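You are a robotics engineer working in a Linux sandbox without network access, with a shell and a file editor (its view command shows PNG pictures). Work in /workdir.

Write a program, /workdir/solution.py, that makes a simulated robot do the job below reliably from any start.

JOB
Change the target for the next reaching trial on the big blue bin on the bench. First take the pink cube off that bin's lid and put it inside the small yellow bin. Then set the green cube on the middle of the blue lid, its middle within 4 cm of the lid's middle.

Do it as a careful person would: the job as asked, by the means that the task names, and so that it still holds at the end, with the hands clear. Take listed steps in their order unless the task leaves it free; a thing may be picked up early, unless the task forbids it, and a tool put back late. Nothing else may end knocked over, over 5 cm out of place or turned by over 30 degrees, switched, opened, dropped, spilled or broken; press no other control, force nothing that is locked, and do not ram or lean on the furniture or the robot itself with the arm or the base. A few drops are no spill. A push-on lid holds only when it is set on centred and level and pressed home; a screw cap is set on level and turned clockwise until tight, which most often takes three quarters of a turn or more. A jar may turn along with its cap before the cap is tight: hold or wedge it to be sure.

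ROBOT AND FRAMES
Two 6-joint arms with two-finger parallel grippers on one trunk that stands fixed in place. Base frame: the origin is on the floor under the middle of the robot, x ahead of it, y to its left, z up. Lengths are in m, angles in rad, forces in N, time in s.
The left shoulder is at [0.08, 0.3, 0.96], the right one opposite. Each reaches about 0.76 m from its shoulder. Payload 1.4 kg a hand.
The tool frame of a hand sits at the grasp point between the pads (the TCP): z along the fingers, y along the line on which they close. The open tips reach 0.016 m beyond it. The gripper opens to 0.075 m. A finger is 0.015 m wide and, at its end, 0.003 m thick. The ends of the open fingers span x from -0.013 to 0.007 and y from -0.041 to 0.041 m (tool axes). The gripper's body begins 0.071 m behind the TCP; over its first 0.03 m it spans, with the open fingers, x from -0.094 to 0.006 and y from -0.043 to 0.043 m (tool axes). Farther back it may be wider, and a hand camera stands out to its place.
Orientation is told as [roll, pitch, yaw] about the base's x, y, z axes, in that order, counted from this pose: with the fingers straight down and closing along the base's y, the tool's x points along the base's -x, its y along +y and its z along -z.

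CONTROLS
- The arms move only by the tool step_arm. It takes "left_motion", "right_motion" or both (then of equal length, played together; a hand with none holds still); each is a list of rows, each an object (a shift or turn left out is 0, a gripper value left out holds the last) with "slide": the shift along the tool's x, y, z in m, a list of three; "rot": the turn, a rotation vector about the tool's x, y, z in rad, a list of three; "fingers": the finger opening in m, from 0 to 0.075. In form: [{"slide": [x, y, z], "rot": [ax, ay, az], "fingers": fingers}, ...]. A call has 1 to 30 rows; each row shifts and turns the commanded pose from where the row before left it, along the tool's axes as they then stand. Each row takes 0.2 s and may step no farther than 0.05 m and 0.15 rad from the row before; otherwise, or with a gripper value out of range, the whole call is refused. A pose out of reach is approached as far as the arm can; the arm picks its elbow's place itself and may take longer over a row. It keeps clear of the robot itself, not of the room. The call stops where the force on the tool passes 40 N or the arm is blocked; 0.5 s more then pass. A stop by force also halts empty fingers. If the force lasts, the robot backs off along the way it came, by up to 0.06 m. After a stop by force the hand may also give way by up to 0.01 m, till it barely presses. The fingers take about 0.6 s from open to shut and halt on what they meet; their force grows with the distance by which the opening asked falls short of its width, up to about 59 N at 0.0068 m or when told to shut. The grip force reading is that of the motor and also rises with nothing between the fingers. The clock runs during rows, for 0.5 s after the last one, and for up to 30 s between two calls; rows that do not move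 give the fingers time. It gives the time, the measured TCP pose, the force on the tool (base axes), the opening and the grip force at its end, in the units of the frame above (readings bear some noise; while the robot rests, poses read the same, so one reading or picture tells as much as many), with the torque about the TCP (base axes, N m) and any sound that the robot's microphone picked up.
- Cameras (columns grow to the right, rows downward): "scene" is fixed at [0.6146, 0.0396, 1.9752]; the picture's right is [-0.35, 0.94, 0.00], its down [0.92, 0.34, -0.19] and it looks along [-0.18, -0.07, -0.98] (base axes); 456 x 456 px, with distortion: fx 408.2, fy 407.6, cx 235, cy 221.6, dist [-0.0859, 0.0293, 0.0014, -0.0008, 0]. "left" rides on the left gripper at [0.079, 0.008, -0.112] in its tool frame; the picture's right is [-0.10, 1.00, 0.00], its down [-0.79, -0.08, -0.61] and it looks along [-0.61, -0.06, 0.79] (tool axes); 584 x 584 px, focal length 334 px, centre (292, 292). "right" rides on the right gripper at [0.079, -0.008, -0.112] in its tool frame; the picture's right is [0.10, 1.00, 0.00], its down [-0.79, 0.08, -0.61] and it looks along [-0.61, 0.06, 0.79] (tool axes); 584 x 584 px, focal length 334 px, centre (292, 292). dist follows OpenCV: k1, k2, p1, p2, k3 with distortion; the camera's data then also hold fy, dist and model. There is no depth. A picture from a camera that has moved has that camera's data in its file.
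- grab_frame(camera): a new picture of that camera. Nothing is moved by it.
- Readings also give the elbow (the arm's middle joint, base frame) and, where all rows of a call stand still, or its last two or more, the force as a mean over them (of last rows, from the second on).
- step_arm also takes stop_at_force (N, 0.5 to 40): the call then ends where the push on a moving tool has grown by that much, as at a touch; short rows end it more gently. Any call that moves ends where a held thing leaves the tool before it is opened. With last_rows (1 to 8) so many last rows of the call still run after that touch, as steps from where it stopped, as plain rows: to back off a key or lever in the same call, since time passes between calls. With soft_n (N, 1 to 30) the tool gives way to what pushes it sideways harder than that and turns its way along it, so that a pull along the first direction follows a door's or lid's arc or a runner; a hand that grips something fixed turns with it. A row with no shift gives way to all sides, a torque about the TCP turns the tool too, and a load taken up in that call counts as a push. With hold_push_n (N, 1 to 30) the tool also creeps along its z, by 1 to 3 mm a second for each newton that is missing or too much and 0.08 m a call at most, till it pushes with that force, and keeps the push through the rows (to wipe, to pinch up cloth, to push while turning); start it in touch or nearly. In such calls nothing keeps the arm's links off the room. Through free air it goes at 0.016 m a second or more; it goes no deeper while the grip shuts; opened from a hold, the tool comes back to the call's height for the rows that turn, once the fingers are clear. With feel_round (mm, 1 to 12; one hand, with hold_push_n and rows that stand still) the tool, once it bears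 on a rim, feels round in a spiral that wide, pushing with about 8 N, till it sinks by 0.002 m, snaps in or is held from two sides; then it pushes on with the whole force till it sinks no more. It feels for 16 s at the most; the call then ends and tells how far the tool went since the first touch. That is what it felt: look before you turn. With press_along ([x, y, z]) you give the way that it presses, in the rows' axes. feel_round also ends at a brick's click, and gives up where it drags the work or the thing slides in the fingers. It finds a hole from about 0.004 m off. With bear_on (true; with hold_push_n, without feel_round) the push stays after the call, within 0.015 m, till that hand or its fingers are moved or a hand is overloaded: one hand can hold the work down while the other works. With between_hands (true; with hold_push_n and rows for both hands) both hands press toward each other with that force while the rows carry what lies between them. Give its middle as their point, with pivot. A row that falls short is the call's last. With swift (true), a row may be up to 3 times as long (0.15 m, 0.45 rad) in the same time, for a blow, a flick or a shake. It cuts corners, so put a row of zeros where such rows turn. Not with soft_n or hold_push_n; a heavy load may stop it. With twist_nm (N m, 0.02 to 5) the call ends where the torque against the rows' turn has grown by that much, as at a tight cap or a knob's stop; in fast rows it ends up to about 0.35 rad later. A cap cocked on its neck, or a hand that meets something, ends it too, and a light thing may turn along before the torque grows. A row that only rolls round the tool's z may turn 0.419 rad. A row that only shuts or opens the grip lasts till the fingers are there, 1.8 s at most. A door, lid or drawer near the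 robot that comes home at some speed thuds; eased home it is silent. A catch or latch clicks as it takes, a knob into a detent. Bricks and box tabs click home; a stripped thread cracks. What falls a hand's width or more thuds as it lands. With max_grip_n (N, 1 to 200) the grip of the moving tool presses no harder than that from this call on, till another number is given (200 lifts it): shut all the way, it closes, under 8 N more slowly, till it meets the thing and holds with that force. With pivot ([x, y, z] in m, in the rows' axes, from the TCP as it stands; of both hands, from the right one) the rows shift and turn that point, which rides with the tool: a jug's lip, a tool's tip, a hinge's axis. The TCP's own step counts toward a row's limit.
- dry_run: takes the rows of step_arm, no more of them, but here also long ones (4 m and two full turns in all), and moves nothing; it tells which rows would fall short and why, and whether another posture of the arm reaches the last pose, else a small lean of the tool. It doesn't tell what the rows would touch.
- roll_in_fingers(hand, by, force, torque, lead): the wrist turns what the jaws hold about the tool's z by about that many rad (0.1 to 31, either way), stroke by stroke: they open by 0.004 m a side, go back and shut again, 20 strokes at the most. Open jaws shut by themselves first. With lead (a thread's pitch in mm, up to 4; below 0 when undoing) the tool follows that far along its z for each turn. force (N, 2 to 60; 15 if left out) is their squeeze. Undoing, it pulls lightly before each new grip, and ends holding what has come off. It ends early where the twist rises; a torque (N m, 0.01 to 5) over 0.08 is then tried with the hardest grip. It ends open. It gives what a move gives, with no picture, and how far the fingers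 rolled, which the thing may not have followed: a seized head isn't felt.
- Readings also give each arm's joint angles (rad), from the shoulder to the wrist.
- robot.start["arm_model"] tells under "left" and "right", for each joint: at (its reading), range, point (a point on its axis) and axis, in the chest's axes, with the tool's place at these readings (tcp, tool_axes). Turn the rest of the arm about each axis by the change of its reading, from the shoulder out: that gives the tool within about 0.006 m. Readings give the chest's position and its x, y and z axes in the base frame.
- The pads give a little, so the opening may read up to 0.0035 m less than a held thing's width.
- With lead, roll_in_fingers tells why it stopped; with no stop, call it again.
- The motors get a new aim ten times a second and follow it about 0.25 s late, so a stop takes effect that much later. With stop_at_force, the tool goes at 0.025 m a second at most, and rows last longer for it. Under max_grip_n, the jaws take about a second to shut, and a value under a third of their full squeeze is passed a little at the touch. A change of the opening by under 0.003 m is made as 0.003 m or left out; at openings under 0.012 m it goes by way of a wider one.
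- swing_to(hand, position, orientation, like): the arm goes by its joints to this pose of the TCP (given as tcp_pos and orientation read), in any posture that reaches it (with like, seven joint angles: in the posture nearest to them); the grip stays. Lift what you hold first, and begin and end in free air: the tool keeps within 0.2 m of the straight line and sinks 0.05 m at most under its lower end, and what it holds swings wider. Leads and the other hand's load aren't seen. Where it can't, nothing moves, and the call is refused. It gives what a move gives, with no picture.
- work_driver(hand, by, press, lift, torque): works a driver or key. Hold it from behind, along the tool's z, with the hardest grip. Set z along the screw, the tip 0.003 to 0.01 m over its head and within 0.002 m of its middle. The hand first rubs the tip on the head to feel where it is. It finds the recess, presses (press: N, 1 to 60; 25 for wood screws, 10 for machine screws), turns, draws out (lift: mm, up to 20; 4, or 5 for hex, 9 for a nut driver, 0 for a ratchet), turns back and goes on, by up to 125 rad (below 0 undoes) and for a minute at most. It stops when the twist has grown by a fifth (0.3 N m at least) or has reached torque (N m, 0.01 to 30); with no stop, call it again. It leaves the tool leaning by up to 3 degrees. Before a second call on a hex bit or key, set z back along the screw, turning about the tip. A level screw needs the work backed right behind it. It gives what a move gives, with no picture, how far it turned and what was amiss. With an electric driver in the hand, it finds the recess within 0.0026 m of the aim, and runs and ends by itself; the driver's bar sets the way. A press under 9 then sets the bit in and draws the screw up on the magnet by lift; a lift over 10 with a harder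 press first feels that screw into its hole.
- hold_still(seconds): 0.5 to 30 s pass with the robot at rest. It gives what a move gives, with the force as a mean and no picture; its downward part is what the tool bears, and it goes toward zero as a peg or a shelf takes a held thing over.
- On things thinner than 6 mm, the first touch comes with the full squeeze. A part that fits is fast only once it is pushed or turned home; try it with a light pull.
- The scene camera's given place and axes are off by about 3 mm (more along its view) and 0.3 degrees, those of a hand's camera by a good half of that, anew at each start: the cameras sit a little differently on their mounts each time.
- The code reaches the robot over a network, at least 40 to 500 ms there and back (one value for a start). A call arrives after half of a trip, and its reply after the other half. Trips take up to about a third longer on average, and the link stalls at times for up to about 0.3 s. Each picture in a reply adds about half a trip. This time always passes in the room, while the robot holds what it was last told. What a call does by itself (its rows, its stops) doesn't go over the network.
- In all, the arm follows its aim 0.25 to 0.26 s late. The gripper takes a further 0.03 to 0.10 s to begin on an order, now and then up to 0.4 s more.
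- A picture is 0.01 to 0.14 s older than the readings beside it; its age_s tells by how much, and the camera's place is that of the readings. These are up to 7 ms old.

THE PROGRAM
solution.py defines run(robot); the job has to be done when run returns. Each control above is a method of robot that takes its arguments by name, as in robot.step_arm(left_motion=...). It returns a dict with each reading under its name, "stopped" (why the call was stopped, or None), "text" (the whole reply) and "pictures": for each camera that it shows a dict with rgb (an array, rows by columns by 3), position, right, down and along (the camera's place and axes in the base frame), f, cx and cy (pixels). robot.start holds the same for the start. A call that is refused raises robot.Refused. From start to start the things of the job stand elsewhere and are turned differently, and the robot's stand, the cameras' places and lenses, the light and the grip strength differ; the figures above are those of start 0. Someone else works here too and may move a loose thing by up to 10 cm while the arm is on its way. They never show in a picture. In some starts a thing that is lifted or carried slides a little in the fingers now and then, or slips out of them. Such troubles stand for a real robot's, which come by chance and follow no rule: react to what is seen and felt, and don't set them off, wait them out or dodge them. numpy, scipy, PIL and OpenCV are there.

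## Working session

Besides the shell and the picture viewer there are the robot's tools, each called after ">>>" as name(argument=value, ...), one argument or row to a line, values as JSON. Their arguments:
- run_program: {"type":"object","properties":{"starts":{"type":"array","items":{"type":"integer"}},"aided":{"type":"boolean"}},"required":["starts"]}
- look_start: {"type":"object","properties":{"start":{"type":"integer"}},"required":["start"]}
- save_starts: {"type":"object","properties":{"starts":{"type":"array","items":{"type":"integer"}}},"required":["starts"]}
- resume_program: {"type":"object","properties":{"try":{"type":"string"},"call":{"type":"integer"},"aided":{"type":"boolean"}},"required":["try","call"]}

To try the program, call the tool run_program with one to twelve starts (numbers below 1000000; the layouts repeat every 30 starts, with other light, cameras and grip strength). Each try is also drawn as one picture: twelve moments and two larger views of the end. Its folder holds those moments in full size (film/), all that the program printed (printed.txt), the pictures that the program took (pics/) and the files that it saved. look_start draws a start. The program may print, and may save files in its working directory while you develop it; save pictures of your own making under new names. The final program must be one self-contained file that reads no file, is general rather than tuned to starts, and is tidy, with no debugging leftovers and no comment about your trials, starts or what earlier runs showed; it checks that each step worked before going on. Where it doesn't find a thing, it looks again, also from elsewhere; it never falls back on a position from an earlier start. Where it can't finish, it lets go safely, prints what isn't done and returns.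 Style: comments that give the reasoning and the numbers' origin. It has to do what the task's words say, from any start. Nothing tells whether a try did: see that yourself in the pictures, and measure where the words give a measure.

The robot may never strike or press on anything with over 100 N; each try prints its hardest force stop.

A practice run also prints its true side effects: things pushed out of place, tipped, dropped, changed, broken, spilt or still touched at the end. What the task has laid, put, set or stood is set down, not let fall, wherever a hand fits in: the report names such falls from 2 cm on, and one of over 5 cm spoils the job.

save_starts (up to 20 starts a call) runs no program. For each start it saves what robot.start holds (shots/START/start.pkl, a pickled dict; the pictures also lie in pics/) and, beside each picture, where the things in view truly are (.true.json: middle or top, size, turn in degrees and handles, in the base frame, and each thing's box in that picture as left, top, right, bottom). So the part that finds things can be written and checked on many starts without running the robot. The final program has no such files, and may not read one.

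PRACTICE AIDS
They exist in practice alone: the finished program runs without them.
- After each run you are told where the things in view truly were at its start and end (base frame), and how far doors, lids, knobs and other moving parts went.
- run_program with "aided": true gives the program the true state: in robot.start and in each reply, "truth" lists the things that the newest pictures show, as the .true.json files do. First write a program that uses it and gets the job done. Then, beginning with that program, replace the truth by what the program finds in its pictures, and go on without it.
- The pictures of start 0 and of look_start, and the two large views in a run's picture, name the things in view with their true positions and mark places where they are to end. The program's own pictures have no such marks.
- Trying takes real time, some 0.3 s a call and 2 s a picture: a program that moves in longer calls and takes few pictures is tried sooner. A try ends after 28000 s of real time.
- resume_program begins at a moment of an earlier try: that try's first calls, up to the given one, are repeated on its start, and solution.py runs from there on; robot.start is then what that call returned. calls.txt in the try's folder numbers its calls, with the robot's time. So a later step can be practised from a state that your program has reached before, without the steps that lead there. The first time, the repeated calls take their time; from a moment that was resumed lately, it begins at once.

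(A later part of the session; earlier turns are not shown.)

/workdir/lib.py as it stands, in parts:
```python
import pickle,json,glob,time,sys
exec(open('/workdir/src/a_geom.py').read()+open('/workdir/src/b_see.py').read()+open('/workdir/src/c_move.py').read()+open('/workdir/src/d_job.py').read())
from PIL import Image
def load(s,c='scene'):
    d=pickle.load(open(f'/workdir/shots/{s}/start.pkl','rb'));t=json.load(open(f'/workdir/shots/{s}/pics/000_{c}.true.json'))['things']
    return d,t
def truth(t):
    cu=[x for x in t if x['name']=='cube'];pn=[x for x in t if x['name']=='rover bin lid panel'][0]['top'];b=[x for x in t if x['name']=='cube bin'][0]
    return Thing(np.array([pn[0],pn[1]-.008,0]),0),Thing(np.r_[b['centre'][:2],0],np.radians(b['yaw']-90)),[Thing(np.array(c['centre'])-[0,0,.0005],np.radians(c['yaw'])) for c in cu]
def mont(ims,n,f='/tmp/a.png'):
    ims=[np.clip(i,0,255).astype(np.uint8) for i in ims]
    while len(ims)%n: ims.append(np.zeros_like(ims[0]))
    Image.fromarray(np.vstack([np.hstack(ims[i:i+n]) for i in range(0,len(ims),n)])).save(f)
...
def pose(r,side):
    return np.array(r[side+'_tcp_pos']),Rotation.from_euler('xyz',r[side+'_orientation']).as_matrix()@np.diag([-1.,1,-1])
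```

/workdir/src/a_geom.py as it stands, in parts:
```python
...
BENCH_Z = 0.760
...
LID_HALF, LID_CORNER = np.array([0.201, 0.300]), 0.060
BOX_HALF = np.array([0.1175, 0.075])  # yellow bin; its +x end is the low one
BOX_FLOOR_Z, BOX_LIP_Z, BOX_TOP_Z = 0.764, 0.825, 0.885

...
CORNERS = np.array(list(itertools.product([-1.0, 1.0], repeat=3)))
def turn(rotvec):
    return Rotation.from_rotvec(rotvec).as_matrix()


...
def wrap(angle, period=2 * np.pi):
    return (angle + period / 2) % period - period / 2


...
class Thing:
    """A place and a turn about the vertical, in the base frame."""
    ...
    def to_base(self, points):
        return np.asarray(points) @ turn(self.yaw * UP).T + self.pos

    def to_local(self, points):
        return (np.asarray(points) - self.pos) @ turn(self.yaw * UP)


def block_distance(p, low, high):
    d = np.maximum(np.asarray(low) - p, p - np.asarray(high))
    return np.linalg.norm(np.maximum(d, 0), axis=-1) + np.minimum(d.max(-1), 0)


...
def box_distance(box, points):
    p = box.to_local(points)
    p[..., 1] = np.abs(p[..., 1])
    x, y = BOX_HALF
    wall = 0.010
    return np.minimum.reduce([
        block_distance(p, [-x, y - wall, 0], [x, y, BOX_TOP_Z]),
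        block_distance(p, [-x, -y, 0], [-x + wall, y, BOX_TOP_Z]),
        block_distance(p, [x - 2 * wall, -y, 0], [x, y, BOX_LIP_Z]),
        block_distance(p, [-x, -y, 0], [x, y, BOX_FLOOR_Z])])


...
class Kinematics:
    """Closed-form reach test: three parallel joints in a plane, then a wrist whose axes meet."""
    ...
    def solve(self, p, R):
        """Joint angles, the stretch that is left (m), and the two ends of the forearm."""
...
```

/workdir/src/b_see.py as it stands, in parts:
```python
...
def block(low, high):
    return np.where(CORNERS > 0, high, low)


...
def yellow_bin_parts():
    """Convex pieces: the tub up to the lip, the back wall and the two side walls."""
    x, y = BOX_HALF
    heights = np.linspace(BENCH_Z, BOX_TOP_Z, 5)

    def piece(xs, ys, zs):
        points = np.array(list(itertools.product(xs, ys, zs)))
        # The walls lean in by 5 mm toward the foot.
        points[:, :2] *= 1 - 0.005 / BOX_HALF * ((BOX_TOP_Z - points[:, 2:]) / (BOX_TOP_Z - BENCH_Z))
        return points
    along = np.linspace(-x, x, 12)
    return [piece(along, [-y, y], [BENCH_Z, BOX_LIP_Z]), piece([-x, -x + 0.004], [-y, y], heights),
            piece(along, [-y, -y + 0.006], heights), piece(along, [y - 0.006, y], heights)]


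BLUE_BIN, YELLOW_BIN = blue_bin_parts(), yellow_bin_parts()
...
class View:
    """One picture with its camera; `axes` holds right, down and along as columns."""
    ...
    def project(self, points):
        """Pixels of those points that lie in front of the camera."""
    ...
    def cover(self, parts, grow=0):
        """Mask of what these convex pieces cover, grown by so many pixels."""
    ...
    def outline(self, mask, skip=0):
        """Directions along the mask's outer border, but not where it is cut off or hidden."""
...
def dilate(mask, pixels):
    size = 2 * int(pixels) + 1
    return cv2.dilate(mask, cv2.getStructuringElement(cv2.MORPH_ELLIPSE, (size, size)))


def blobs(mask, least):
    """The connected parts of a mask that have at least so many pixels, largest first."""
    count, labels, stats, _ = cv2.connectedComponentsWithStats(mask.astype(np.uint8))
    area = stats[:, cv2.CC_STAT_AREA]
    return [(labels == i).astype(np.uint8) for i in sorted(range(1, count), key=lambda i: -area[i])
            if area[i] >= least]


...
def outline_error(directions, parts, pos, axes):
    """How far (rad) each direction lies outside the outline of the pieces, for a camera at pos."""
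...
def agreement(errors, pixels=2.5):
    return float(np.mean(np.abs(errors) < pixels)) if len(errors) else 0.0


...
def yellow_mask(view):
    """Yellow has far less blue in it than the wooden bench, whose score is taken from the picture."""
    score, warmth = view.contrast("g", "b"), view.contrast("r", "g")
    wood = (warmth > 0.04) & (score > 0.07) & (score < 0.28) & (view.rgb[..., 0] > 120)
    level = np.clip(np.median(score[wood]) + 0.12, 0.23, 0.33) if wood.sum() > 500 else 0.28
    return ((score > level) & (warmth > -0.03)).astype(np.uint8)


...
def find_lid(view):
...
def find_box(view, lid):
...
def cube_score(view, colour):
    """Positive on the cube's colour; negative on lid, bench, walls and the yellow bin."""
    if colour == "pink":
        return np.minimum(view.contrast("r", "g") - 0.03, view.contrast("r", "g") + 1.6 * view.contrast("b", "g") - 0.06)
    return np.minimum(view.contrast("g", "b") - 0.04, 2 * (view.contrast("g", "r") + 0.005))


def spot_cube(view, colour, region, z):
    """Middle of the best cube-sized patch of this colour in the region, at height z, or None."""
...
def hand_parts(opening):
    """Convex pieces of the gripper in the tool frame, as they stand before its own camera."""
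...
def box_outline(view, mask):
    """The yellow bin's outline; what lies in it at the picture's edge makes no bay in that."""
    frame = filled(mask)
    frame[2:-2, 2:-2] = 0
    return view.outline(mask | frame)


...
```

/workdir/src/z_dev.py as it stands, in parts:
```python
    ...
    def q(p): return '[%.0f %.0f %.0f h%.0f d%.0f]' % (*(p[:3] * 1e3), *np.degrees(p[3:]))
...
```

View /workdir/runs/008_start4/film.png

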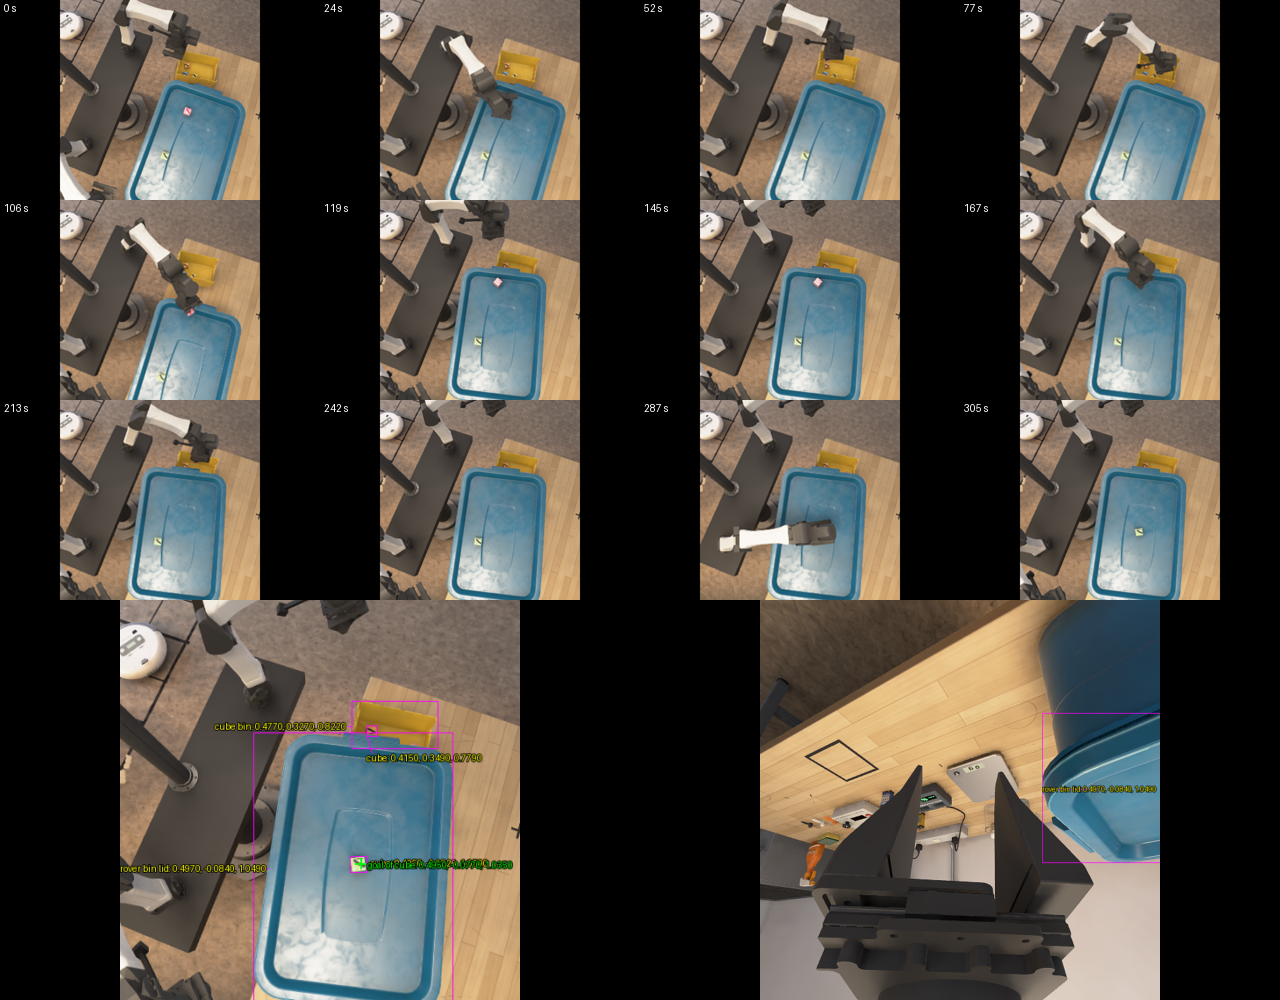

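```bash
cd /workdir && cat > show.py <<'E'
from lib import *
L=pickle.load(open(f'runs/{sys.argv[1]}/log.pkl','rb'));ims=[]
for i in map(int,sys.argv[2:]):
    e=L[i];im=cv2.resize(e['pic']['rgb'],(440,440),interpolation=cv2.INTER_AREA)
    if e['cam']!='scene': im=im[::-1,::-1].copy()
    cv2.putText(im,'%d %s'%(i,e['cam']),(5,15),0,.5,(255,255,255),1);ims.append(im)
mont(ims,min(4,len(ims)))
E
python show.py 008_start4 2 3 4 5 7 9 10 11; cut -c1-200 runs/008_start1/trace.txt | grep -v "fit \|learn\|PIC " | head -120
```

```text
   0.0 #0 scene True ([661.0, -203.0], 0) ([604.0, 314.0], 25)
   5.2 #1 left go [270 450 1120 h30 d60] err [ 1.   0.2 -2.7] [0.  0.4] F [ 0.6 -0.6 -3.1] op 75.1 sl 17
  10.5 #2 right go [291 -303 885 h-0 d90] [283 -337 943 h-8 d82] [270 -450 1120 h-30 d60] err [ 0.3 -0.1 -2.2] [ 0. -0.] F [-1.6  1.9 -3.3] op 75.1 sl 17
  10.5 #3 scene True ([661.0, -202.0], 0) ([599.0, 316.0], 23)
  10.5 #3 located pink [ 602.7  -30.  1053.5] vs truth [ 2.7 -0.  -0.5] yaw 0
  10.5 #3 CHOOSE pink right cost 8.9 [589 -30 1061 h0 d36] relay [ 551.3 -132.4 1038.     0. ]
  16.5 #4 right fingers 0.066 -> 66.0 0.1
  23.2 #5 right go [554 -30 1122 h0 d30] err [-1.7 -2.1  3.9] [-0.1 -0.2] F [-3.9 -4.2 -3.2] op 66.0 sl 16
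  28.8 #13    cube pink True [ 605.2  -30.6 1054. ] 0 in tool [37.1 -0.9 80.3] vs truth [ 5.2 -0.6  0. ] yaw 0
  31.2 #14 right go [571 -30 1092 h0 d31] err [-3.  -0.6  6.5] [-0.2 -0.8] F [-2.3 -0.2  0.2] op 66.0 sl 13
  36.8 #22    cube pink True [ 601.2  -32.9 1053.5] -5 in tool [21.1 -1.9 49.9] vs truth [ 1.2 -2.9 -0.5] yaw -5
  39.4 #23 right go [587 -33 1061 h0 d34] err [0.4 1.1 0.2] [ 0.  -0.1] F [-1.   1.1  0.6] op 66.0 sl 10
  43.1 #24 right fingers 0.0 -> 30.6 14.3
  45.8 #25 right go [554 -30 1122 h0 d28] err [ 2.4  0.6 -9.8] [-0.   1.2] F [ 0.4  0.6 -1.5] op 30.6 sl 16
  45.8 #25 PICKED pink [-1.6 -0.  15.8]
  49.6 #26 right go [511 -161 1122 h35 d34] err [ 4.4  1.6 -3.3] [-0.3 -0. ] F [3.7 2.  2. ] op 30.6 sl 66
  57.2 #35 right go [530 -148 1083 h35 d34] err [-3.7 -3.4  9. ] [ 0.5 -0.4] F [ 1.4 -1.1  2.5] op 30.6 sl 86
  59.3 #36 right go [540 -140 1061 h35 d34] err [0.2 0.6 0.3] [-0.1 -0.2] F [ 0.6 -1.   1.1] op 30.6 sl 92
  60.8 #37 right fingers 0.048 -> 47.6 0.2
  63.2 #38 right go [511 -161 1122 h35 d34] err [ 2.2  0.9 -8.2] [-0.2  0.7] F [ 0.  1. -2.] op 47.6 sl 72
  63.2 #38 PLACED
  69.5 #39 right go [270 -450 1120 h-30 d60] err [-0.3  0.9  0.5] [-0.1 -0.3] F [-0.4  2.9 -3.4] op 47.6 sl 17
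  69.5 #40 scene True ([661.0, -203.0], -180) ([599.0, 316.0], 23)
  69.5 #40 located pink [ 550.5 -135.  1053.5] vs truth [ 0.5  1.  -0.5] yaw 1
  69.5 #40 CHOOSE pink right cost 0.7 [548 -137 1061 h35 d52] relay [ 551.3    7.5 1038.     0. ]
  76.2 #41 right fingers 0.066 -> 65.6 0.1
  82.5 #42 right go [519 -157 1122 h35 d46] err [-0.3 -2.6  3.9] [-0.8 -0.4] F [-5.5 -2.  -5.5] op 65.6 sl 18
  82.5 #43    cube pink True [ 550.1 -131.  1053.9] 38 in tool [20.   5.4 79.7] vs truth [ 0.1  5.  -0.1] yaw 4
  85.2 #44 right go [527 -151 1086 h35 d50] err [-1.2  0.3  1.8] [ 0.7 -0.4] F [ 1.8 -0.9  1.7] op 65.6 sl 20
  88.0 #49    cube pink True [ 550.3 -133.3 1053.9] 38 in tool [-1.2 -1.5 45.2] vs truth [ 0.3  2.7 -0.1] yaw 4
  90.8 #50 right go [545 -137 1059 h35 d50] err [-0.5 -0.6  0.9] [-0.1  0.3] F [-1.1 -1.1  0.7] op 65.6 sl 21
  90.8 #51    cube pink True [ 549.4 -134.1 1053.9] 41 in tool [-0.7 -0.6  8.9] vs truth [-0.6  1.9 -0.1] yaw 7
  92.8 #52 right go [544 -138 1059 h35 d50] err [ 4.1  1.7 -3.2] [ 0.1 -0.2] F [5.3 1.2 4.8] op 65.6 sl 28
  94.3 #53 right go [544 -138 1059 h35 d50] err [ 2.5  1.  -3.1] [ 0.1 -0.2] F [6.1 1.5 3.1] op 65.6 sl 28
  95.8 #54 right go [544 -138 1059 h35 d50] err [ 0.3 -0.2 -2.9] [-0.1  0.3] F [ 1.3 -1.1 -0.7] op 65.6 sl 28
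  99.4 #55 right fingers 0.0 -> 30.6 13.7
 101.7 #56 right go [508 -164 1112 h35 d50] err [ 2.4  2.1 -7.2] [-0.3  1. ] F [ 0.5  1.4 -2.4] op 30.6 sl 21
 101.7 #56 PICKED pink [-3.8  0.   5.7]
 104.6 #57 right go [517 -17 1118 h35 d38] err [-2.7 -3.7  1.5] [0.2 0.5] F [-4.6 -3.9 -4.1] op 30.6 sl 22
 111.2 #65 right go [535 -4 1079 h35 d38] err [-1.2 -0.9  7.3] [ 0.1 -0.5] F [ 0.6 -1.   2. ] op 30.6 sl 30
 113.2 #66 right go [546 4 1057 h35 d38] err [0.8 0.2 1.1] [ 0.1 -0.4] F [-4.2 -3.2 -0.3] op 30.6 sl 33
 115.1 #67 right fingers 0.048 -> 47.6 0.1
 117.4 #68 right go [517 -17 1118 h35 d38] err [ 2.   1.4 -5.8] [-0.   0.6] F [4.4 2.4 2.4] op 47.6 sl 21
 117.4 #68 PLACED
 125.3 #70 right go [270 -450 1120 h-30 d60] err [ 1.3  1.7 -0.9] [-0.  -0.3] F [-0.7  2.1 -3. ] op 47.6 sl 16
 125.3 #71 scene True ([661.0, -202.0], -180) ([599.0, 315.0], 23)
 125.3 #71 located pink [ 559.5    9.6 1053.5] vs truth [ 1.5 -0.4 -0.5] yaw 8
 125.3 #71 CHOOSE pink left cost 1.7 [553 17 1060 h-50 d42] relay None
 128.7 #72 left fingers 0.066 -> 66.0 0.1
 136.7 #74 left go [524 52 1114 h-50 d42] err [-0.3  2.8  3.7] [ 0.7 -0.5] F [-5.3  2.6 -4.5] op 66.0 sl 8
 142.2 #82    cube pink True [ 553.9   12.  1054. ] 31 in tool [-2.3 -3.6 73.4] vs truth [-4.1  2.   0. ] yaw 4
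 144.4 #83 left go [532 55 1111 h-60 d40] err [-1.5 -0.4  1.3] [0.5 0.1] F [ 0.6 -0.7  1.6] op 66.0 sl 8
 149.9 #91    cube pink True [ 560.1   12.5 1053.6] 30 in tool [ 9.5  4.9 77.8] vs truth [ 2.1  2.5 -0.4] yaw 3
 152.3 #92 left go [549 32 1090 h-60 d36] err [ 2.5  2.6 -6.7] [-0.3  0.8] F [ 2.5 -1.5  1.6] op 66.0 sl 18
 154.4 #93 left go [557 17 1060 h-60 d36] err [-0.5 -0.7  3.3] [-0.2 -0.5] F [ 3.2 -0.6  1.7] op 66.0 sl 26
 155.8 #94 left go [557 17 1060 h-60 d36] err [-0.2 -1.  -0.6] [0.2 0.1] F [ 4.5 -1.8  3.2] op 66.0 sl 26
 159.5 #95 left fingers 0.0 -> 30.6 12.9
 162.0 #96 left go [540 47 1121 h-60 d36] err [-1.5 -0.1  4.8] [ 0.5 -0.5] F [-7.   1.6 -4.4] op 30.6 sl 7
 162.0 #96 PICKED pink [2.  0.  7.1]
 169.2 #97 left go [552 113 1105 h-38 d42] [594 311 970 h25 d62] err [-0.6 -2.7  4. ] [-0.7 -0.4] F [-4.  -0.3 -0.6] op 30.6 sl 17
 169.2 #98    box True [592.7 323.   -0. ] 21 7
 172.8 #99 left go [631 340 980 h15 d58] err [ 0.4 -2.  10.7] [ 0.2 -1.4] F [-10.2  -1.2  -2.4] op 30.6 sl 1
 175.6 #104    box True [616.4 327.3  -0. ] 20 6
 180.0 #105 left go [614 334 976 h8 d52] [622 333 979 h5 d50] [657 335 979 h5 d50] err [ 2.5 -0.5  7.8] [-0.  -1.3] F [4.6 0.7 3.7] op 30.6 sl 9
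 181.4 #108    box True [618.8 333.8  -0. ] 20 6
 185.6 #109 left go [660 342 979 h5 d50] [666 342 903 h5 d50] err [ -1.   -0.8 -14.1] [0.1 1.8] F [10.9 -0.1  1.4] op 30.6 sl 27
 185.6 #110    box False
 189.6 #111 left go [674 343 814 h5 d50] err [ 1.  -0.6 13.6] [-0.1 -1.4] F [ 0.2 -0.4  0.5] op 30.6 sl 42
 191.9 #112 left go [676 343 789 h5 d50] err [-1.8 -0.3 -1.3] [-0.1  0.4] F [-6.7 -0.4  1.6] op 30.6 sl 43
 193.3 #113 left fingers 0.048 -> 47.6 0.1
 198.2 #114 left go [660 342 979 h5 d50] err [-0.4 -0.8  5.9] [-0.1 -0.6] F [-13.3  -1.2  -3.8] op 47.6 sl 3
 198.2 #114 PLACED
 204.4 #115 left go [623 338 985 h5 d49] [532 364 1018 h11 d52] [270 450 1120 h30 d60] err [ 1.7  0.7 -4.2] [0.2 0.6] F [ 1.1 -0.4 -1.4] op 47.6 sl 14
 204.4 #116 scene True ([661.0, -202.0], -180) ([600.0, 315.0], 23)
 204.4 #116 located pink [683.1 339.6 779.5] vs truth [ 4.1 -0.4  0.5] yaw -2
 204.4 #116 located green [ 570.8 -252.9 1053.5] vs truth [ 0.8 -2.9 -0.5] yaw 0
 204.4 #116 CHOOSE green right cost 0.3 [560 -253 1059 h0 d38] relay None
 207.0 #117 right fingers 0.066 -> 65.6 0.1
 211.8 #118 right go [525 -253 1120 h0 d38] err [-3.7 -1.5 -0.1] [-0.3  0.5] F [-4.3 -1.2 -3.4] op 65.6 sl 63
 216.0 #125    cube green True [ 571.5 -246.5 1053.8] 7 in tool [21.5  9.3 78.4] vs truth [ 1.5  3.5 -0.2] yaw 7
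 218.5 #126 right go [528 -255 1117 h5 d36] err [-1.6  2.2  2.6] [-0.3 -0.1] F [0.9 0.4 2.9] op 65.6 sl 65
 224.2 #134    cube green True [ 572.2 -255.2 1053.7] 4 in tool [26.7 -4.3 75.8] vs truth [ 2.2 -5.2 -0.3] yaw 4
 226.4 #135 right go [547 -257 1087 h5 d36] err [0.4 1.  4. ] [ 0.  -0.3] F [0.1 0.4 1.7] op 65.6 sl 75
 232.0 #143    cube green True [ 572.9 -256.1 1053.6] 4 in tool [16.  -1.6 43.2] vs truth [ 2.9 -6.1 -0.4] yaw 4
 234.4 #144 right go [565 -257 1057 h5 d36] err [-1.6  0.3  4.1] [-0.2 -0.4] F [0.5 0.6 1.7] op 65.6 sl 85
 235.9 #145 right go [565 -257 1057 h5 d36] err [ 0.4  0.3 -2.8] [-0.   0.3] F [-1.1  0.2  0.1] op 65.6 sl 85
 239.6 #146 right fingers 0.0 -> 30.6 14.7
 242.0 #147 right go [530 -259 1117 h5 d36] err [ 2.4  0.2 -8.6] [0.4 0.9] F [ 0.  -0.6 -2.2] op 30.6 sl 67
 242.0 #147 PICKED green [-4. -0.  6.]
 244.7 #148 right go [617 -220 1115 h25 d32] err [-1.9  1.9  3.6] [-0.2 -0.6] F [-7.2  0.5 -5. ] op 30.6 sl 18
 252.3 #157 right go [631 -210 1120 h15 d32] err [-1.1 -1.1  3.4] [ 0.2 -0.4] F [-11.1  -2.8  -8.2] op 30.6 sl 10
 260.1 #166 right go [646 -206 1078 h15 d36] err [-2.  -0.3  4.8] [ 0.1 -0.4] F [-4.2 -1.1 -1.4] op 30.6 sl 7
 262.1 #167 right go [654 -204 1055 h15 d38] err [ 0.5  0.3 -1. ] [0.1 0.2] F [ 0.2 -0.5  1.3] op 30.6 sl 4
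 263.6 #168 right fingers 0.048 -> 47.6 0.0
 266.2 #169 right go [631 -210 1120 h15 d32] err [ 2.4  1.  -8. ] [-0.1  1. ] F [-1.  -0.2 -1.7] op 47.6 sl 10
 266.2 #169 PLACED
 272.6 #170 right go [270 -450 1120 h-30 d60] err [ 1.2  1.  -0.4] [ 0.1 -0.2] F [ 1.9 -1.1  4.1] op 47.6 sl 16
 272.6 #171 scene True ([661.0, -202.0], 0) ([599.0, 315.0], 23)
 272.6 #171 located pink [683.1 339.6 779.5] vs truth [ 4.1 -0.4  0.5] yaw -2
 272.6 #171 located green [ 661.8 -200.6 1053.5] vs truth [-0.2 -2.6  3.5] yaw 4
 272.6 #171 END cpu 31
```

View /tmp/a.png

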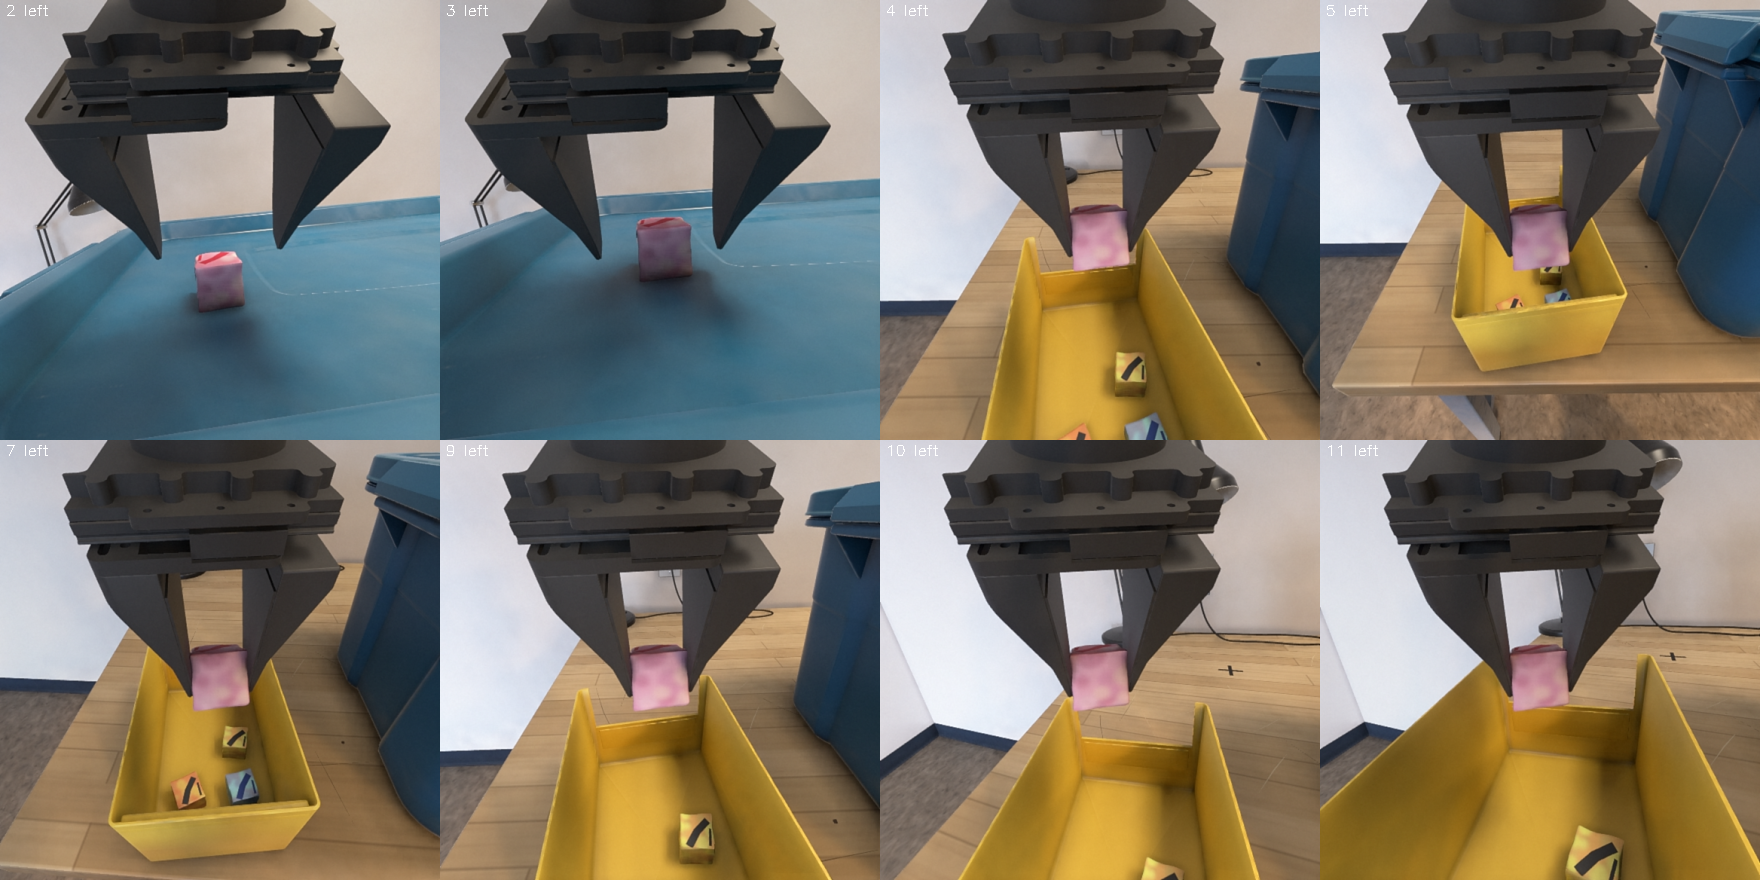

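```bash
cd /workdir && cat > t20.py <<'E'
from lib import *
L=pickle.load(open(f'runs/008_start1/log.pkl','rb'))
d,t=load(1)
for c in('left','right'):
    p,R=pose(d,c);print(c,R.T@(d['pictures'][c]['position']-p)*1e3)
for i,e in enumerate(L[:45]):
    if e['cam']=='scene': continue
    p,R=pose(e['reading'],e['cam']);print(i,e['cam'],e['t'],R.T@(e['pic']['position']-p)*1e3,p*1e3,e['pic']['age_s'])
E
python t20.py
cat > t21.py <<'E'
from lib import *
from scipy.sparse import lil_matrix
D=[]
def add(e,B,load=None):
    v=View(e['pic']);p,R=pose(e['reading'],e['cam'])
    parts=hand_parts(e['reading'][e['cam']+'_opening'])+([load['offset']+CORNERS*.022] if load else [])
    v.hidden=v.cover([q@R.T+p for q in parts],9)
    m=blobs(yellow_mask(v)>v.hidden,3000)
    if not m: return
    v.hidden=dilate(v.hidden,2)
    o=box_outline(v,m[0])[::2]
    if len(o)>40: D.append((v,p,B,o,'h'))
for f in sorted(glob.glob('runs/007_*/log.pkl')):
    for e in pickle.load(open(f,'rb')):
        if e['cam']=='left' and e['tag'] in('survey','box_near','box_at'): add(e,truth(e['truth'])[1])
for s,ids in((4,[4,5,6,7,8,9,10,11]),):
    L=pickle.load(open(f'runs/008_start{s}/log.pkl','rb'));B=truth(load(s)[1])[1]
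    for i in ids: add(L[i],B,L[i]['load'])
for s in range(0,60,2):
    d,t=load(s);Ld,B,C=truth(t);v=View(d['pictures']['scene'])
    p=np.array(d['left_tcp_pos']);v.hidden|=v.cover([block(p+[-.12,-.06,0],p+[.13,.06,.3])],2)
    l=find_lid(v);b=find_box(v,l)
    if b is None: continue
    B=Thing(B.pos+l.pos-Ld.pos,B.yaw)
    D.append((v,v.pos,B,v.outline(blobs(yellow_mask(v),400)[0])[::3],'s'))
names='front back half footf footb foots lipz lipx top post'.split()
s0=np.array([.1175,.1175,.075,.005,.005,.005,.825,.115,.885,.006])
def parts(s):
    f,b,h,ff,fb,fs,lz,lx,top,post=s
    def ring(z):
        k=(top-z)/(top-BENCH_Z);return f-k*ff,b-k*fb,h-k*fs
    def line(x0,x1,y,z): return [[x,y,z] for x in np.linspace(x0,x1,12)]
    f0,b0,h0=ring(BENCH_Z);f1,b1,h1=ring(lz)
    tub=line(-b0,f0,h0,BENCH_Z)+line(-b0,f0,-h0,BENCH_Z)+line(-b1,lx,h1,lz)+line(-b1,lx,-h1,lz)
    side=line(-b0,f0,h0,BENCH_Z)+line(-b0,f0,h0-post,BENCH_Z)+line(-b,f,h,top)+line(-b,f,h-post,top)
    back=[[-b0,y*h0,BENCH_Z] for y in(-1,1)]+[[-b+d,y*h,top] for y in(-1,1) for d in(0,.004)]
    return [np.array(tub),np.array(side),np.array(side)*[1,-1,1],np.array(back)]
def res1(P,d,x):
    v,p,B,o,k=d
    if k=='h': R=turn(x[:3]*.03);pos=p+x[3:]*.006+R@(v.pos-p);ax=R@v.axes
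    else: pos=v.pos+x[3:]*[.002,.002,.002];ax=v.axes
    return outline_error(o,[B.to_base(q) for q in P],pos,ax)*v.focal[0]+.5
n=len(D);x=np.zeros(10+6*n)
sp=lil_matrix((sum(len(d[3])+6 for d in D)+10,len(x)));r=0
for i,d in enumerate(D):
    m=len(d[3])+6;sp[r:r+m,:10]=1;sp[r:r+m,10+6*i:16+6*i]=1;r+=m
sp[r:,:10]=1
for sc in(20,6,2):
    def res(x):
        P=parts(s0+x[:10]*.008);out=[]
        for i,d in enumerate(D):
            y=x[10+6*i:16+6*i];e=res1(P,d,y)/sc;out+=[np.sign(e)*np.sqrt(np.log1p(e*e))*.66,y]
        return np.concatenate(out+[x[:10]])
    x=least_squares(res,x,jac_sparsity=sp,max_nfev=25).x
    print(dict(zip(names,np.round((s0+x[:10]*.008)*1e3,1).tolist())))
P=parts(s0+x[:10]*.008)
for i,d in enumerate(D):
    y=x[10+6*i:16+6*i]
    if d[4]=='h': print(i,np.degrees(y[:3]*.03),y[3:]*6,'%.2f'%agreement(res1(P,d,y),3))
print('scene',np.mean([agreement(res1(P,d,x[10+6*i:16+6*i]),1.5) for i,d in enumerate(D) if d[4]=='s']))
E
time python t21.py
```

```text
left [  78.6    8.5 -112.3]
right [  78.4   -7.6 -113.3]
1 right 23.2 [  77.8   -7.3 -112.4] [ 551.9  -32.1 1125.8] 0.102
2 right 24.6 [  77.8   -7.4 -112.4] [ 551.9  -32.  1125.8] 0.095
3 right 26.0 [  77.8   -7.4 -112.4] [ 551.9  -31.9 1125.8] 0.084
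4 right 27.4 [  77.8   -7.4 -112.4] [ 551.9  -31.9 1125.8] 0.093
5 right 31.2 [  77.9   -7.4 -112.3] [ 570.2  -32.1 1099.1] 0.098
6 right 32.6 [  78.    -7.5 -112.3] [ 570.3  -32.1 1099. ] 0.08
7 right 34.0 [  77.9   -7.6 -112.2] [ 570.3  -32.2 1098.9] 0.086
8 right 35.4 [  78.    -7.6 -112.3] [ 570.4  -32.2 1098.8] 0.092
9 right 49.6 [  78.1   -7.7 -112.3] [ 517.3 -160.3 1120.3] 0.085
10 right 51.0 [  78.    -7.7 -112.2] [ 517.2 -160.4 1120.3] 0.091
11 right 52.4 [  78.    -7.7 -112.2] [ 517.2 -160.5 1120.3] 0.087
12 right 53.8 [  78.    -7.6 -112.2] [ 517.2 -160.5 1120.3] 0.082
14 right 82.5 [  78.2   -7.6 -112.5] [ 521.6 -161.3 1123.2] 0.092
15 right 85.2 [  77.9   -7.8 -112.4] [ 527.9 -149.6 1085.9] 0.102
16 right 86.6 [  78.1   -8.1 -112.3] [ 527.9 -149.5 1085.7] 0.085
17 right 88.0 [  77.9   -7.8 -112.5] [ 527.9 -149.5 1085.6] 0.08
18 right 90.8 [  78.    -8.  -112.6] [ 547.1 -137.2 1057.8] 0.085
19 right 104.6 [  77.7   -7.9 -112.4] [ 517.2  -20.  1116.5] 0.101
20 right 106.0 [  77.5   -7.8 -112.6] [ 517.2  -19.9 1116.6] 0.073
21 right 107.4 [  77.6   -7.8 -112.4] [ 517.2  -19.8 1116.6] 0.102
22 right 108.8 [  77.8   -7.9 -112.6] [ 518.   -19.1 1117.8] 0.084
24 left 136.7 [  79.8    8.8 -112.8] [ 523.7   54.7 1117.4] 0.079
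25 left 138.1 [  79.9    8.9 -112.7] [ 523.7   54.6 1117.5] 0.074
26 left 139.5 [  79.9    8.9 -112.7] [ 523.7   54.5 1117.5] 0.08
27 left 140.9 [  79.9    8.9 -112.7] [ 523.7   54.5 1117.5] 0.096
28 left 144.4 [  79.8    8.6 -112.7] [ 526.6   54.1 1126.8] 0.073
29 left 145.8 [  79.8    8.7 -112.7] [ 526.6   54.1 1126.8] 0.092
30 left 147.2 [  79.7    8.7 -112.8] [ 526.6   54.1 1126.7] 0.098
31 left 148.5 [  79.7    8.7 -112.8] [ 526.6   54.1 1126.7] 0.073
32 left 169.2 [  78.6    8.4 -111.9] [591.6 306.2 990.1] 0.093
33 left 172.8 [  77.1    8.6 -113.4] [628.9 336.1 999. ] 0.075
34 left 174.2 [  81.6    8.8 -109.3] [625.6 335.9 990.1] 0.09
35 left 175.6 [  78.6    8.6 -111.8] [621.8 336.  979. ] 0.076
36 left 180.0 [  79.3    8.7 -111.5] [657.8 332.9 998.7] 0.087
37 left 181.4 [  78.8    8.6 -111.6] [657.4 333.  997.9] 0.103
38 left 185.6 [  79.1    8.8 -111.7] [663.3 339.8 899.7] 0.093
40 right 211.8 [  77.8   -7.  -112.5] [ 524.3 -254.7 1118.8] 0.103
41 right 213.2 [  77.8   -7.  -112.5] [ 524.4 -254.7 1118.9] 0.075
42 right 214.6 [  77.8   -7.  -112.5] [ 524.4 -254.6 1119. ] 0.091
43 right 216.0 [  77.8   -7.1 -112.6] [ 524.5 -254.5 1119. ] 0.1
44 right 218.5 [  77.5   -7.2 -112.8] [ 530.4 -247.6 1121.1] 0.073
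{'front': 117.5, 'back': 118.2, 'half': 73.7, 'footf': 4.5, 'footb': 2.7, 'foots': 3.6, 'lipz': 830.7, 'lipx': 118.5, 'top': 889.3, 'post': 9.7}
{'front': 116.6, 'back': 117.0, 'half': 74.8, 'footf': 3.2, 'footb': -0.0, 'foots': 2.8, 'lipz': 832.2, 'lipx': 116.9, 'top': 887.5, 'post': 11.2}
{'front': 116.3, 'back': 117.2, 'half': 75.1, 'footf': 3.8, 'footb': -0.0, 'foots': 2.5, 'lipz': 831.7, 'lipx': 117.0, 'top': 887.4, 'post': 11.3}
0 [ 0.4 -3.2 -1. ] [0.4 0.  7.5] 1.00
1 [ 0.3 -2.7 -1.4] [ 0.6 -1.2  7.6] 1.00
2 [ 0.1 -2.6 -1.4] [ 0.9 -1.5  7.1] 1.00
3 [-0.5  3.1  1.4] [-4.9  0.6 -9.4] 1.00
4 [-1.4  2.4  1.1] [-5.5 -4.6 -3.4] 1.00
5 [-1.8  6.5  1.1] [ -6.7   3.3 -29.3] 0.92
6 [ 2.  2. -1.] [-0.5  3.7 -3.8] 0.89
7 [ 0.6  2.1 -1.7] [-3.4  2.4 -2.7] 1.00
8 [ 0.7  2.2 -1.7] [-3.3  2.5 -1.8] 1.00
9 [ 0.6 -0.2 -0.2] [-3.7  0.2 -4.1] 1.00
10 [-0.   0.3 -0.9] [-1.4 -0.4  0. ] 1.00
11 [-0.1  0.3 -0.9] [-1.4 -1.   1.2] 1.00
12 [-0.8  0.3  2.6] [-2.2 -2.7 -4.9] 1.00
13 [-0.8 -0.4  2.5] [ 0.4 -0.5 -2.5] 1.00
14 [-0.7 -0.2  2.6] [ 1.  -0.3 -2.4] 1.00
15 [-0.4 -0.3 -0.7] [-7.5 -2.1  2.2] 1.00
16 [-1.  -0.6 -0.9] [-4.1 -3.8  4.7] 1.00
17 [-0.8 -0.4 -0.8] [-3.2 -3.8  4.7] 1.00
18 [-1.   1.1 -1.3] [-2.3  0.  -2.2] 1.00
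19 [-1.7  0.4 -1. ] [-3.8 -1.8  3.2] 0.99
20 [-1.7  0.5 -0.7] [-3.7 -1.   4.1] 1.00
21 [ 0.5 -0.9 -1.3] [0.9 1.5 0.7] 1.00
22 [ 0.4 -0.6 -1.4] [-1.2  0.6  2.3] 1.00
23 [ 0.5 -0.8 -1.4] [-1.1  0.6  2.7] 0.99
24 [ 0.1 -0.6 -1.5] [ 1.3 -0.8  1.6] 0.99
25 [ 0.1  0.  -1.1] [-1.5 -0.6  1. ] 0.84
26 [ 0.5 -0.9 -1.4] [-0.   1.2  0.7] 1.00
27 [-0.4  0.3 -1.2] [-0.4 -1.   1.1] 0.84
28 [ 0.4 -0.9 -1.4] [0.1 1.2 0.1] 1.00
29 [ 0.1 -0.6 -1.6] [ 0.7 -0.9  1.7] 0.99
30 [ 0.4 -0.4 -1.4] [-1.4  1.   1.8] 1.00
31 [ 1.  -0.4 -1.5] [-0.7 -1.6  2.6] 1.00
scene 0.8918094647202953
real	0m21.399s
user	0m20.942s
sys	0m0.644s
```

```bash
cd /workdir && cat > t22.py <<'E'
from lib import *
d,t=load(1);K={s:Kinematics(d,s) for s in('left','right')}
print(np.degrees(K['left'].limits),K['left'].upper*1e3,K['left'].fore*1e3,K['left'].link*1e3,K['left'].wrist*1e3)
for f in sorted(glob.glob('runs/00[78]_*/log.pkl')):
    for i,e in enumerate(pickle.load(open(f,'rb'))):
        if e['cam']=='scene': continue
        c=e['cam'];p,R=pose(e['reading'],c);m=R.T@(e['pic']['position']-p)-[.0785,.008*(1 if c=='left' else -1),-.1125]
        a,st=K[c].solve(p,R)[:2];j=np.minimum(a-K[c].limits[:,0],K[c].limits[:,1]-a)
        if np.linalg.norm(m)>.0021 or st<.009: print(f[5:-8],i,c,e.get('tag',''),'move %.1f'%(np.linalg.norm(m)*1e3),'stretch %.1f'%(st*1e3),'joint %d %.1f'%(j.argmin(),np.degrees(j.min())),[l for l in e['reading']['text'].split('\n') if not l.startswith(('time','left_','right_','chest','stops so')) and 'allow a turn' not in l])
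E
python t22.py | cut -c1-330
```

```text
[[-178.    28. ]
 [ -11.8  161.2]
 [ -74.2  101.8]
 [ -88.    88. ]
 [-118.   118. ]] 263.9909468144693 252.21009099558245 74.01485610511654 [ -44.    -0.1 -166.3]
007_start0 2 right pink_far move 1.7 stretch 0.7 joint 2 5.6 ['right hand out of reach, approached as far as the arm can: row 9 (row 9: joint 4 at its end (1 is at the shoulder); short by 0.009 m and 0.0 rad)']
007_start0 7 right mid_far move 2.7 stretch 0.6 joint 2 7.2 []
007_start0 8 right mid_near move 0.5 stretch 4.5 joint 2 16.6 []
007_start0 11 left pink_far move 6.6 stretch 1.0 joint 1 18.9 ["left hand out of reach, approached as far as the arm can: row 11 (row 11: the arm can't take that pose from this posture; short by 0.013 m and 0.052 rad)"]
007_start1 2 right pink_far move 0.8 stretch 5.0 joint 1 27.8 []
007_start1 4 right green_far move 0.8 stretch 0.2 joint 2 0.7 ['right hand out of reach, approached as far as the arm can: row 8 (row 8: joint 4 at its end (1 is at the shoulder); short by 0.018 m and 0.035 rad)']
007_start1 5 right green_near move 0.9 stretch 7.0 joint 2 12.8 []
007_start1 7 right mid_far move 1.3 stretch 4.6 joint 1 27.1 []
007_start1 8 right mid_near move 0.9 stretch 5.9 joint 1 29.1 []
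007_start1 11 left pink_far move 5.2 stretch 5.1 joint 1 27.8 []
007_start1 14 left box_at move 4.4 stretch 0.4 joint 2 16.2 []
007_start11 2 right pink_far move 1.0 stretch 0.8 joint 2 16.9 ["right hand out of reach, approached as far as the arm can: row 11 (row 11: the arm can't take that pose from this posture; short by 0.012 m and 0.035 rad)"]
007_start11 3 right pink_near move 0.6 stretch 8.4 joint 2 28.3 []
007_start11 7 right mid_far move 0.7 stretch 5.7 joint 2 16.4 []
007_start11 11 left pink_far move 2.0 stretch 1.2 joint 2 10.0 ["left hand out of reach, approached as far as the arm can: row 7 (row 7: the arm can't take that pose from this posture; short by 0.016 m and 0.017 rad)"]
007_start15 2 right pink_far move 0.8 stretch 0.7 joint 2 10.0 ["right hand out of reach, approached as far as the arm can: row 10 (row 10: the arm can't take that pose from this posture; short by 0.009 m and 0.0 rad)"]
007_start15 7 right mid_far move 0.8 stretch 1.9 joint 2 11.4 []
007_start15 8 right mid_near move 0.5 stretch 7.0 joint 2 20.2 []
007_start15 11 left pink_far move 0.8 stretch 0.5 joint 2 16.1 ["left hand out of reach, approached as far as the arm can: row 9 (row 9: the arm can't take that pose from this posture; short by 0.01 m and 0.017 rad)"]
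007_start25 2 right pink_far move 2.1 stretch 1.3 joint 2 16.8 ["right hand out of reach, approached as far as the arm can: row 10 (row 10: the arm can't take that pose from this posture; short by 0.007 m and 0.0 rad)"]
007_start25 3 right pink_near move 2.2 stretch 6.9 joint 2 25.2 []
007_start25 4 right green_far move 1.3 stretch 1.5 joint 2 8.2 []
007_start25 5 right green_near move 5.6 stretch 7.8 joint 2 10.6 []
007_start25 7 right mid_far move 2.5 stretch 3.9 joint 2 25.8 []
007_start25 8 right mid_near move 0.9 stretch 7.7 joint 1 31.6 []
007_start25 11 left pink_far move 1.3 stretch 1.2 joint 1 19.7 []
007_start25 14 left box_at move 1.2 stretch 3.0 joint 2 19.8 []
007_start37 2 right pink_far move 1.0 stretch 5.9 joint 2 28.8 []
007_start37 4 right green_far move 1.1 stretch 0.8 joint 2 1.3 ['right hand out of reach, approached as far as the arm can: row 8 (row 8: joint 4 at its end (1 is at the shoulder); short by 0.009 m and 0.017 rad)']
007_start37 5 right green_near move 0.8 stretch 7.9 joint 2 12.6 []
007_start37 7 right mid_far move 0.8 stretch 4.1 joint 1 26.2 []
007_start37 8 right mid_near move 1.3 stretch 7.1 joint 1 30.8 []
007_start37 11 left pink_far move 1.1 stretch 0.2 joint 1 15.1 ["left hand out of reach, approached as far as the arm can: row 10 (row 10: the arm can't take that pose from this posture; short by 0.005 m and 0.0 rad)"]
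007_start39 2 right pink_far move 0.4 stretch 0.5 joint 2 4.4 ['right hand out of reach, approached as far as the arm can: row 9 (row 9: joint 4 at its end (1 is at the shoulder); short by 0.009 m and 0.0 rad)']
007_start39 3 right pink_near move 0.6 stretch 8.4 joint 2 16.8 []
007_start39 7 right mid_far move 0.9 stretch 1.0 joint 2 7.2 ["right hand out of reach, approached as far as the arm can: row 4 (row 4: the arm can't take that pose from this posture; short by 0.01 m and 0.017 rad)"]
007_start39 8 right mid_near move 0.7 stretch 8.4 joint 2 18.4 []
007_start39 11 left pink_far move 0.8 stretch 1.8 joint 1 21.3 ["left hand out of reach, approached as far as the arm can: row 11 (row 11: the arm can't take that pose from this posture; short by 0.015 m and 0.052 rad)"]
007_start4 2 right pink_far move 1.0 stretch 0.8 joint 2 4.7 ["right hand out of reach, approached as far as the arm can: row 11 (row 11: the arm can't take that pose from this posture; short by 0.018 m and 0.0 rad)"]
007_start4 7 right mid_far move 1.7 stretch 0.8 joint 2 3.8 []
007_start4 8 right mid_near move 2.2 stretch 6.0 joint 2 10.9 []
007_start4 11 left pink_far move 1.1 stretch 1.7 joint 2 0.9 ['left hand out of reach, approached as far as the arm can: row 7 (row 7: joint 4 at its end (1 is at the shoulder); short by 0.024 m and 0.052 rad)']
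008_start1 28 left  move 1.4 stretch 8.8 joint 2 24.8 []
008_start1 29 left  move 1.5 stretch 8.8 joint 2 24.8 []
008_start1 30 left  move 1.4 stretch 8.8 joint 2 24.8 []
008_start1 31 left  move 1.4 stretch 8.8 joint 2 24.8 []
008_start1 33 left  move 1.8 stretch 1.7 joint 1 21.0 []
008_start1 34 left  move 4.6 stretch 1.9 joint 2 21.4 []
008_start1 35 left  move 0.9 stretch 2.4 joint 2 21.1 []
```

```bash
cd /workdir && python - <<'E'
s=open('src/a_geom.py').read()
s=s.replace("BOX_HALF = np.array([0.1175, 0.075])  #","BOX_HALF = np.array([0.117, 0.075])   #").replace("= 0.764, 0.825, 0.885","= 0.764, 0.832, 0.887")
s=s.replace('''    wall = 0.010
    return np.minimum.reduce([
        block_distance(p, [-x, y - wall, 0], [x, y, BOX_TOP_Z]),
        block_distance(p, [-x, -y, 0], [-x + wall, y, BOX_TOP_Z]),
        block_distance(p, [x - 2 * wall, -y, 0], [x, y, BOX_LIP_Z]),''','''    side, end = 0.008, 0.016  # the walls, with their posts and stacking ledge
    return np.minimum.reduce([
        block_distance(p, [-x, y - side, 0], [x, y, BOX_TOP_Z]),
        block_distance(p, [-x, -y, 0], [-x + end, y, BOX_TOP_Z]),
        block_distance(p, [x - end, -y, 0], [x, y, BOX_LIP_Z]),''')
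open('src/a_geom.py','w').write(s)
s=open('src/b_see.py').read()
s=s.replace("lean in by 5 mm toward","lean in by 3 mm toward").replace("1 - 0.005 / BOX_HALF","1 - 0.003 / BOX_HALF").replace("[-y, -y + 0.006], heights), piece(along, [y - 0.006, y]","[-y, -y + 0.011], heights), piece(along, [y - 0.011, y]")
s=s.replace("heights = np.linspace(BENCH_Z, BOX_TOP_Z, 5)","heights = [BENCH_Z, BOX_TOP_Z]")
open('src/b_see.py','w').write(s)
E
cat > t23.py <<'E'
from lib import *
E=[];ims=[]
for s in range(90):
    d,t=load(s);L,B,C=truth(t);v=View(d['pictures']['scene'])
    p=np.array(d['left_tcp_pos']);v.hidden|=v.cover([block(p+[-.12,-.06,0],p+[.13,.06,.3])],2)
    l=find_lid(v);b=find_box(v,l)
    f=np.r_[((b.pos-l.pos)-(B.pos-L.pos))[:2]*1e3,np.degrees(wrap(b.yaw-B.yaw))] if b else np.full(3,np.nan)
    E.append(f)
    if not(np.abs(f[:2]).max()<9 and abs(f[2])<4): print(s,f)
    reg=v.cover([block([.33,-.65,BENCH_Z],[.85,.65,BENCH_Z])])>v.hidden
    for c in('pink','green'):
        r=reg if c=='pink' else reg&(v.cover([B.to_base(q) for q in YELLOW_BIN],5)==0)
        m=spot_cube(v,c,r,.776)
        if m is not None:
            print('   false',s,c,m*1e3,'box local',B.to_local(m)[:2]*1e3)
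            ims.append(cv2.resize(cv2.getRectSubPix(d['pictures']['scene']['rgb'],(60,60),tuple(map(float,v.project(m)[0]))),(150,150)))
E=np.array(E);print(np.nanmedian(E,0),np.nanmedian(np.abs(E-np.nanmedian(E,0)),0)*1.48)
d,t=load(46);v=View(d['pictures']['scene']);L,B,C=truth(t)
sc=cube_score(v,'pink');u=v.project(C[0].pos)[0].astype(int);print((sc[u[1]-12:u[1]+12:2,u[0]-12:u[0]+12:2]*100).astype(int))
ims.append(cv2.resize(d['pictures']['scene']['rgb'],(150,150)))
mont(ims,10)
E
python t23.py
```

```text
35 [  -7.9   -0.3 -179. ]
40 [  -4.9   -1.6 -179. ]
41 [ -12.8   -0.2 -178.3]
75 [  -6.6    2.5 -179.9]
82 [  -6.9    0.8 -178.4]
[-0.3 -0.5  0.4] [3.4 2.4 0.9]
[[-24 -23 -19 -13  -9  -9  -8  -4  -5 -10 -17 -21]
 [-24 -22 -10   1   0  -1   1  13   8  -2 -13 -21]
 [-26 -21  -7   5   2   1  11  18   5  -3 -12 -21]
 [-27 -23  -6   6   3   8  20  10  -1  -3  -8 -19]
 [-26 -22  -6   6  10  19  13   1  -3  -3  -6 -18]
 [-26 -21  -6   4  15  13   2  -1  -2  -3  -5 -15]
 [-28 -20  -8   0   3   2   0   0   0  -1  -3 -12]
 [-29 -22 -11   0   3   4   5   4   4   2  -3 -14]
 [-29 -24 -13   2   7   8   8   8   7   4  -3 -15]
 [-28 -24 -15   0   5   5   4   4   3   1  -7 -17]
 [-26 -24 -19  -6  -3  -4  -5  -7  -9 -11 -15 -19]
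 [-25 -25 -24 -19 -18 -19 -19 -18 -19 -20 -20 -20]]
```

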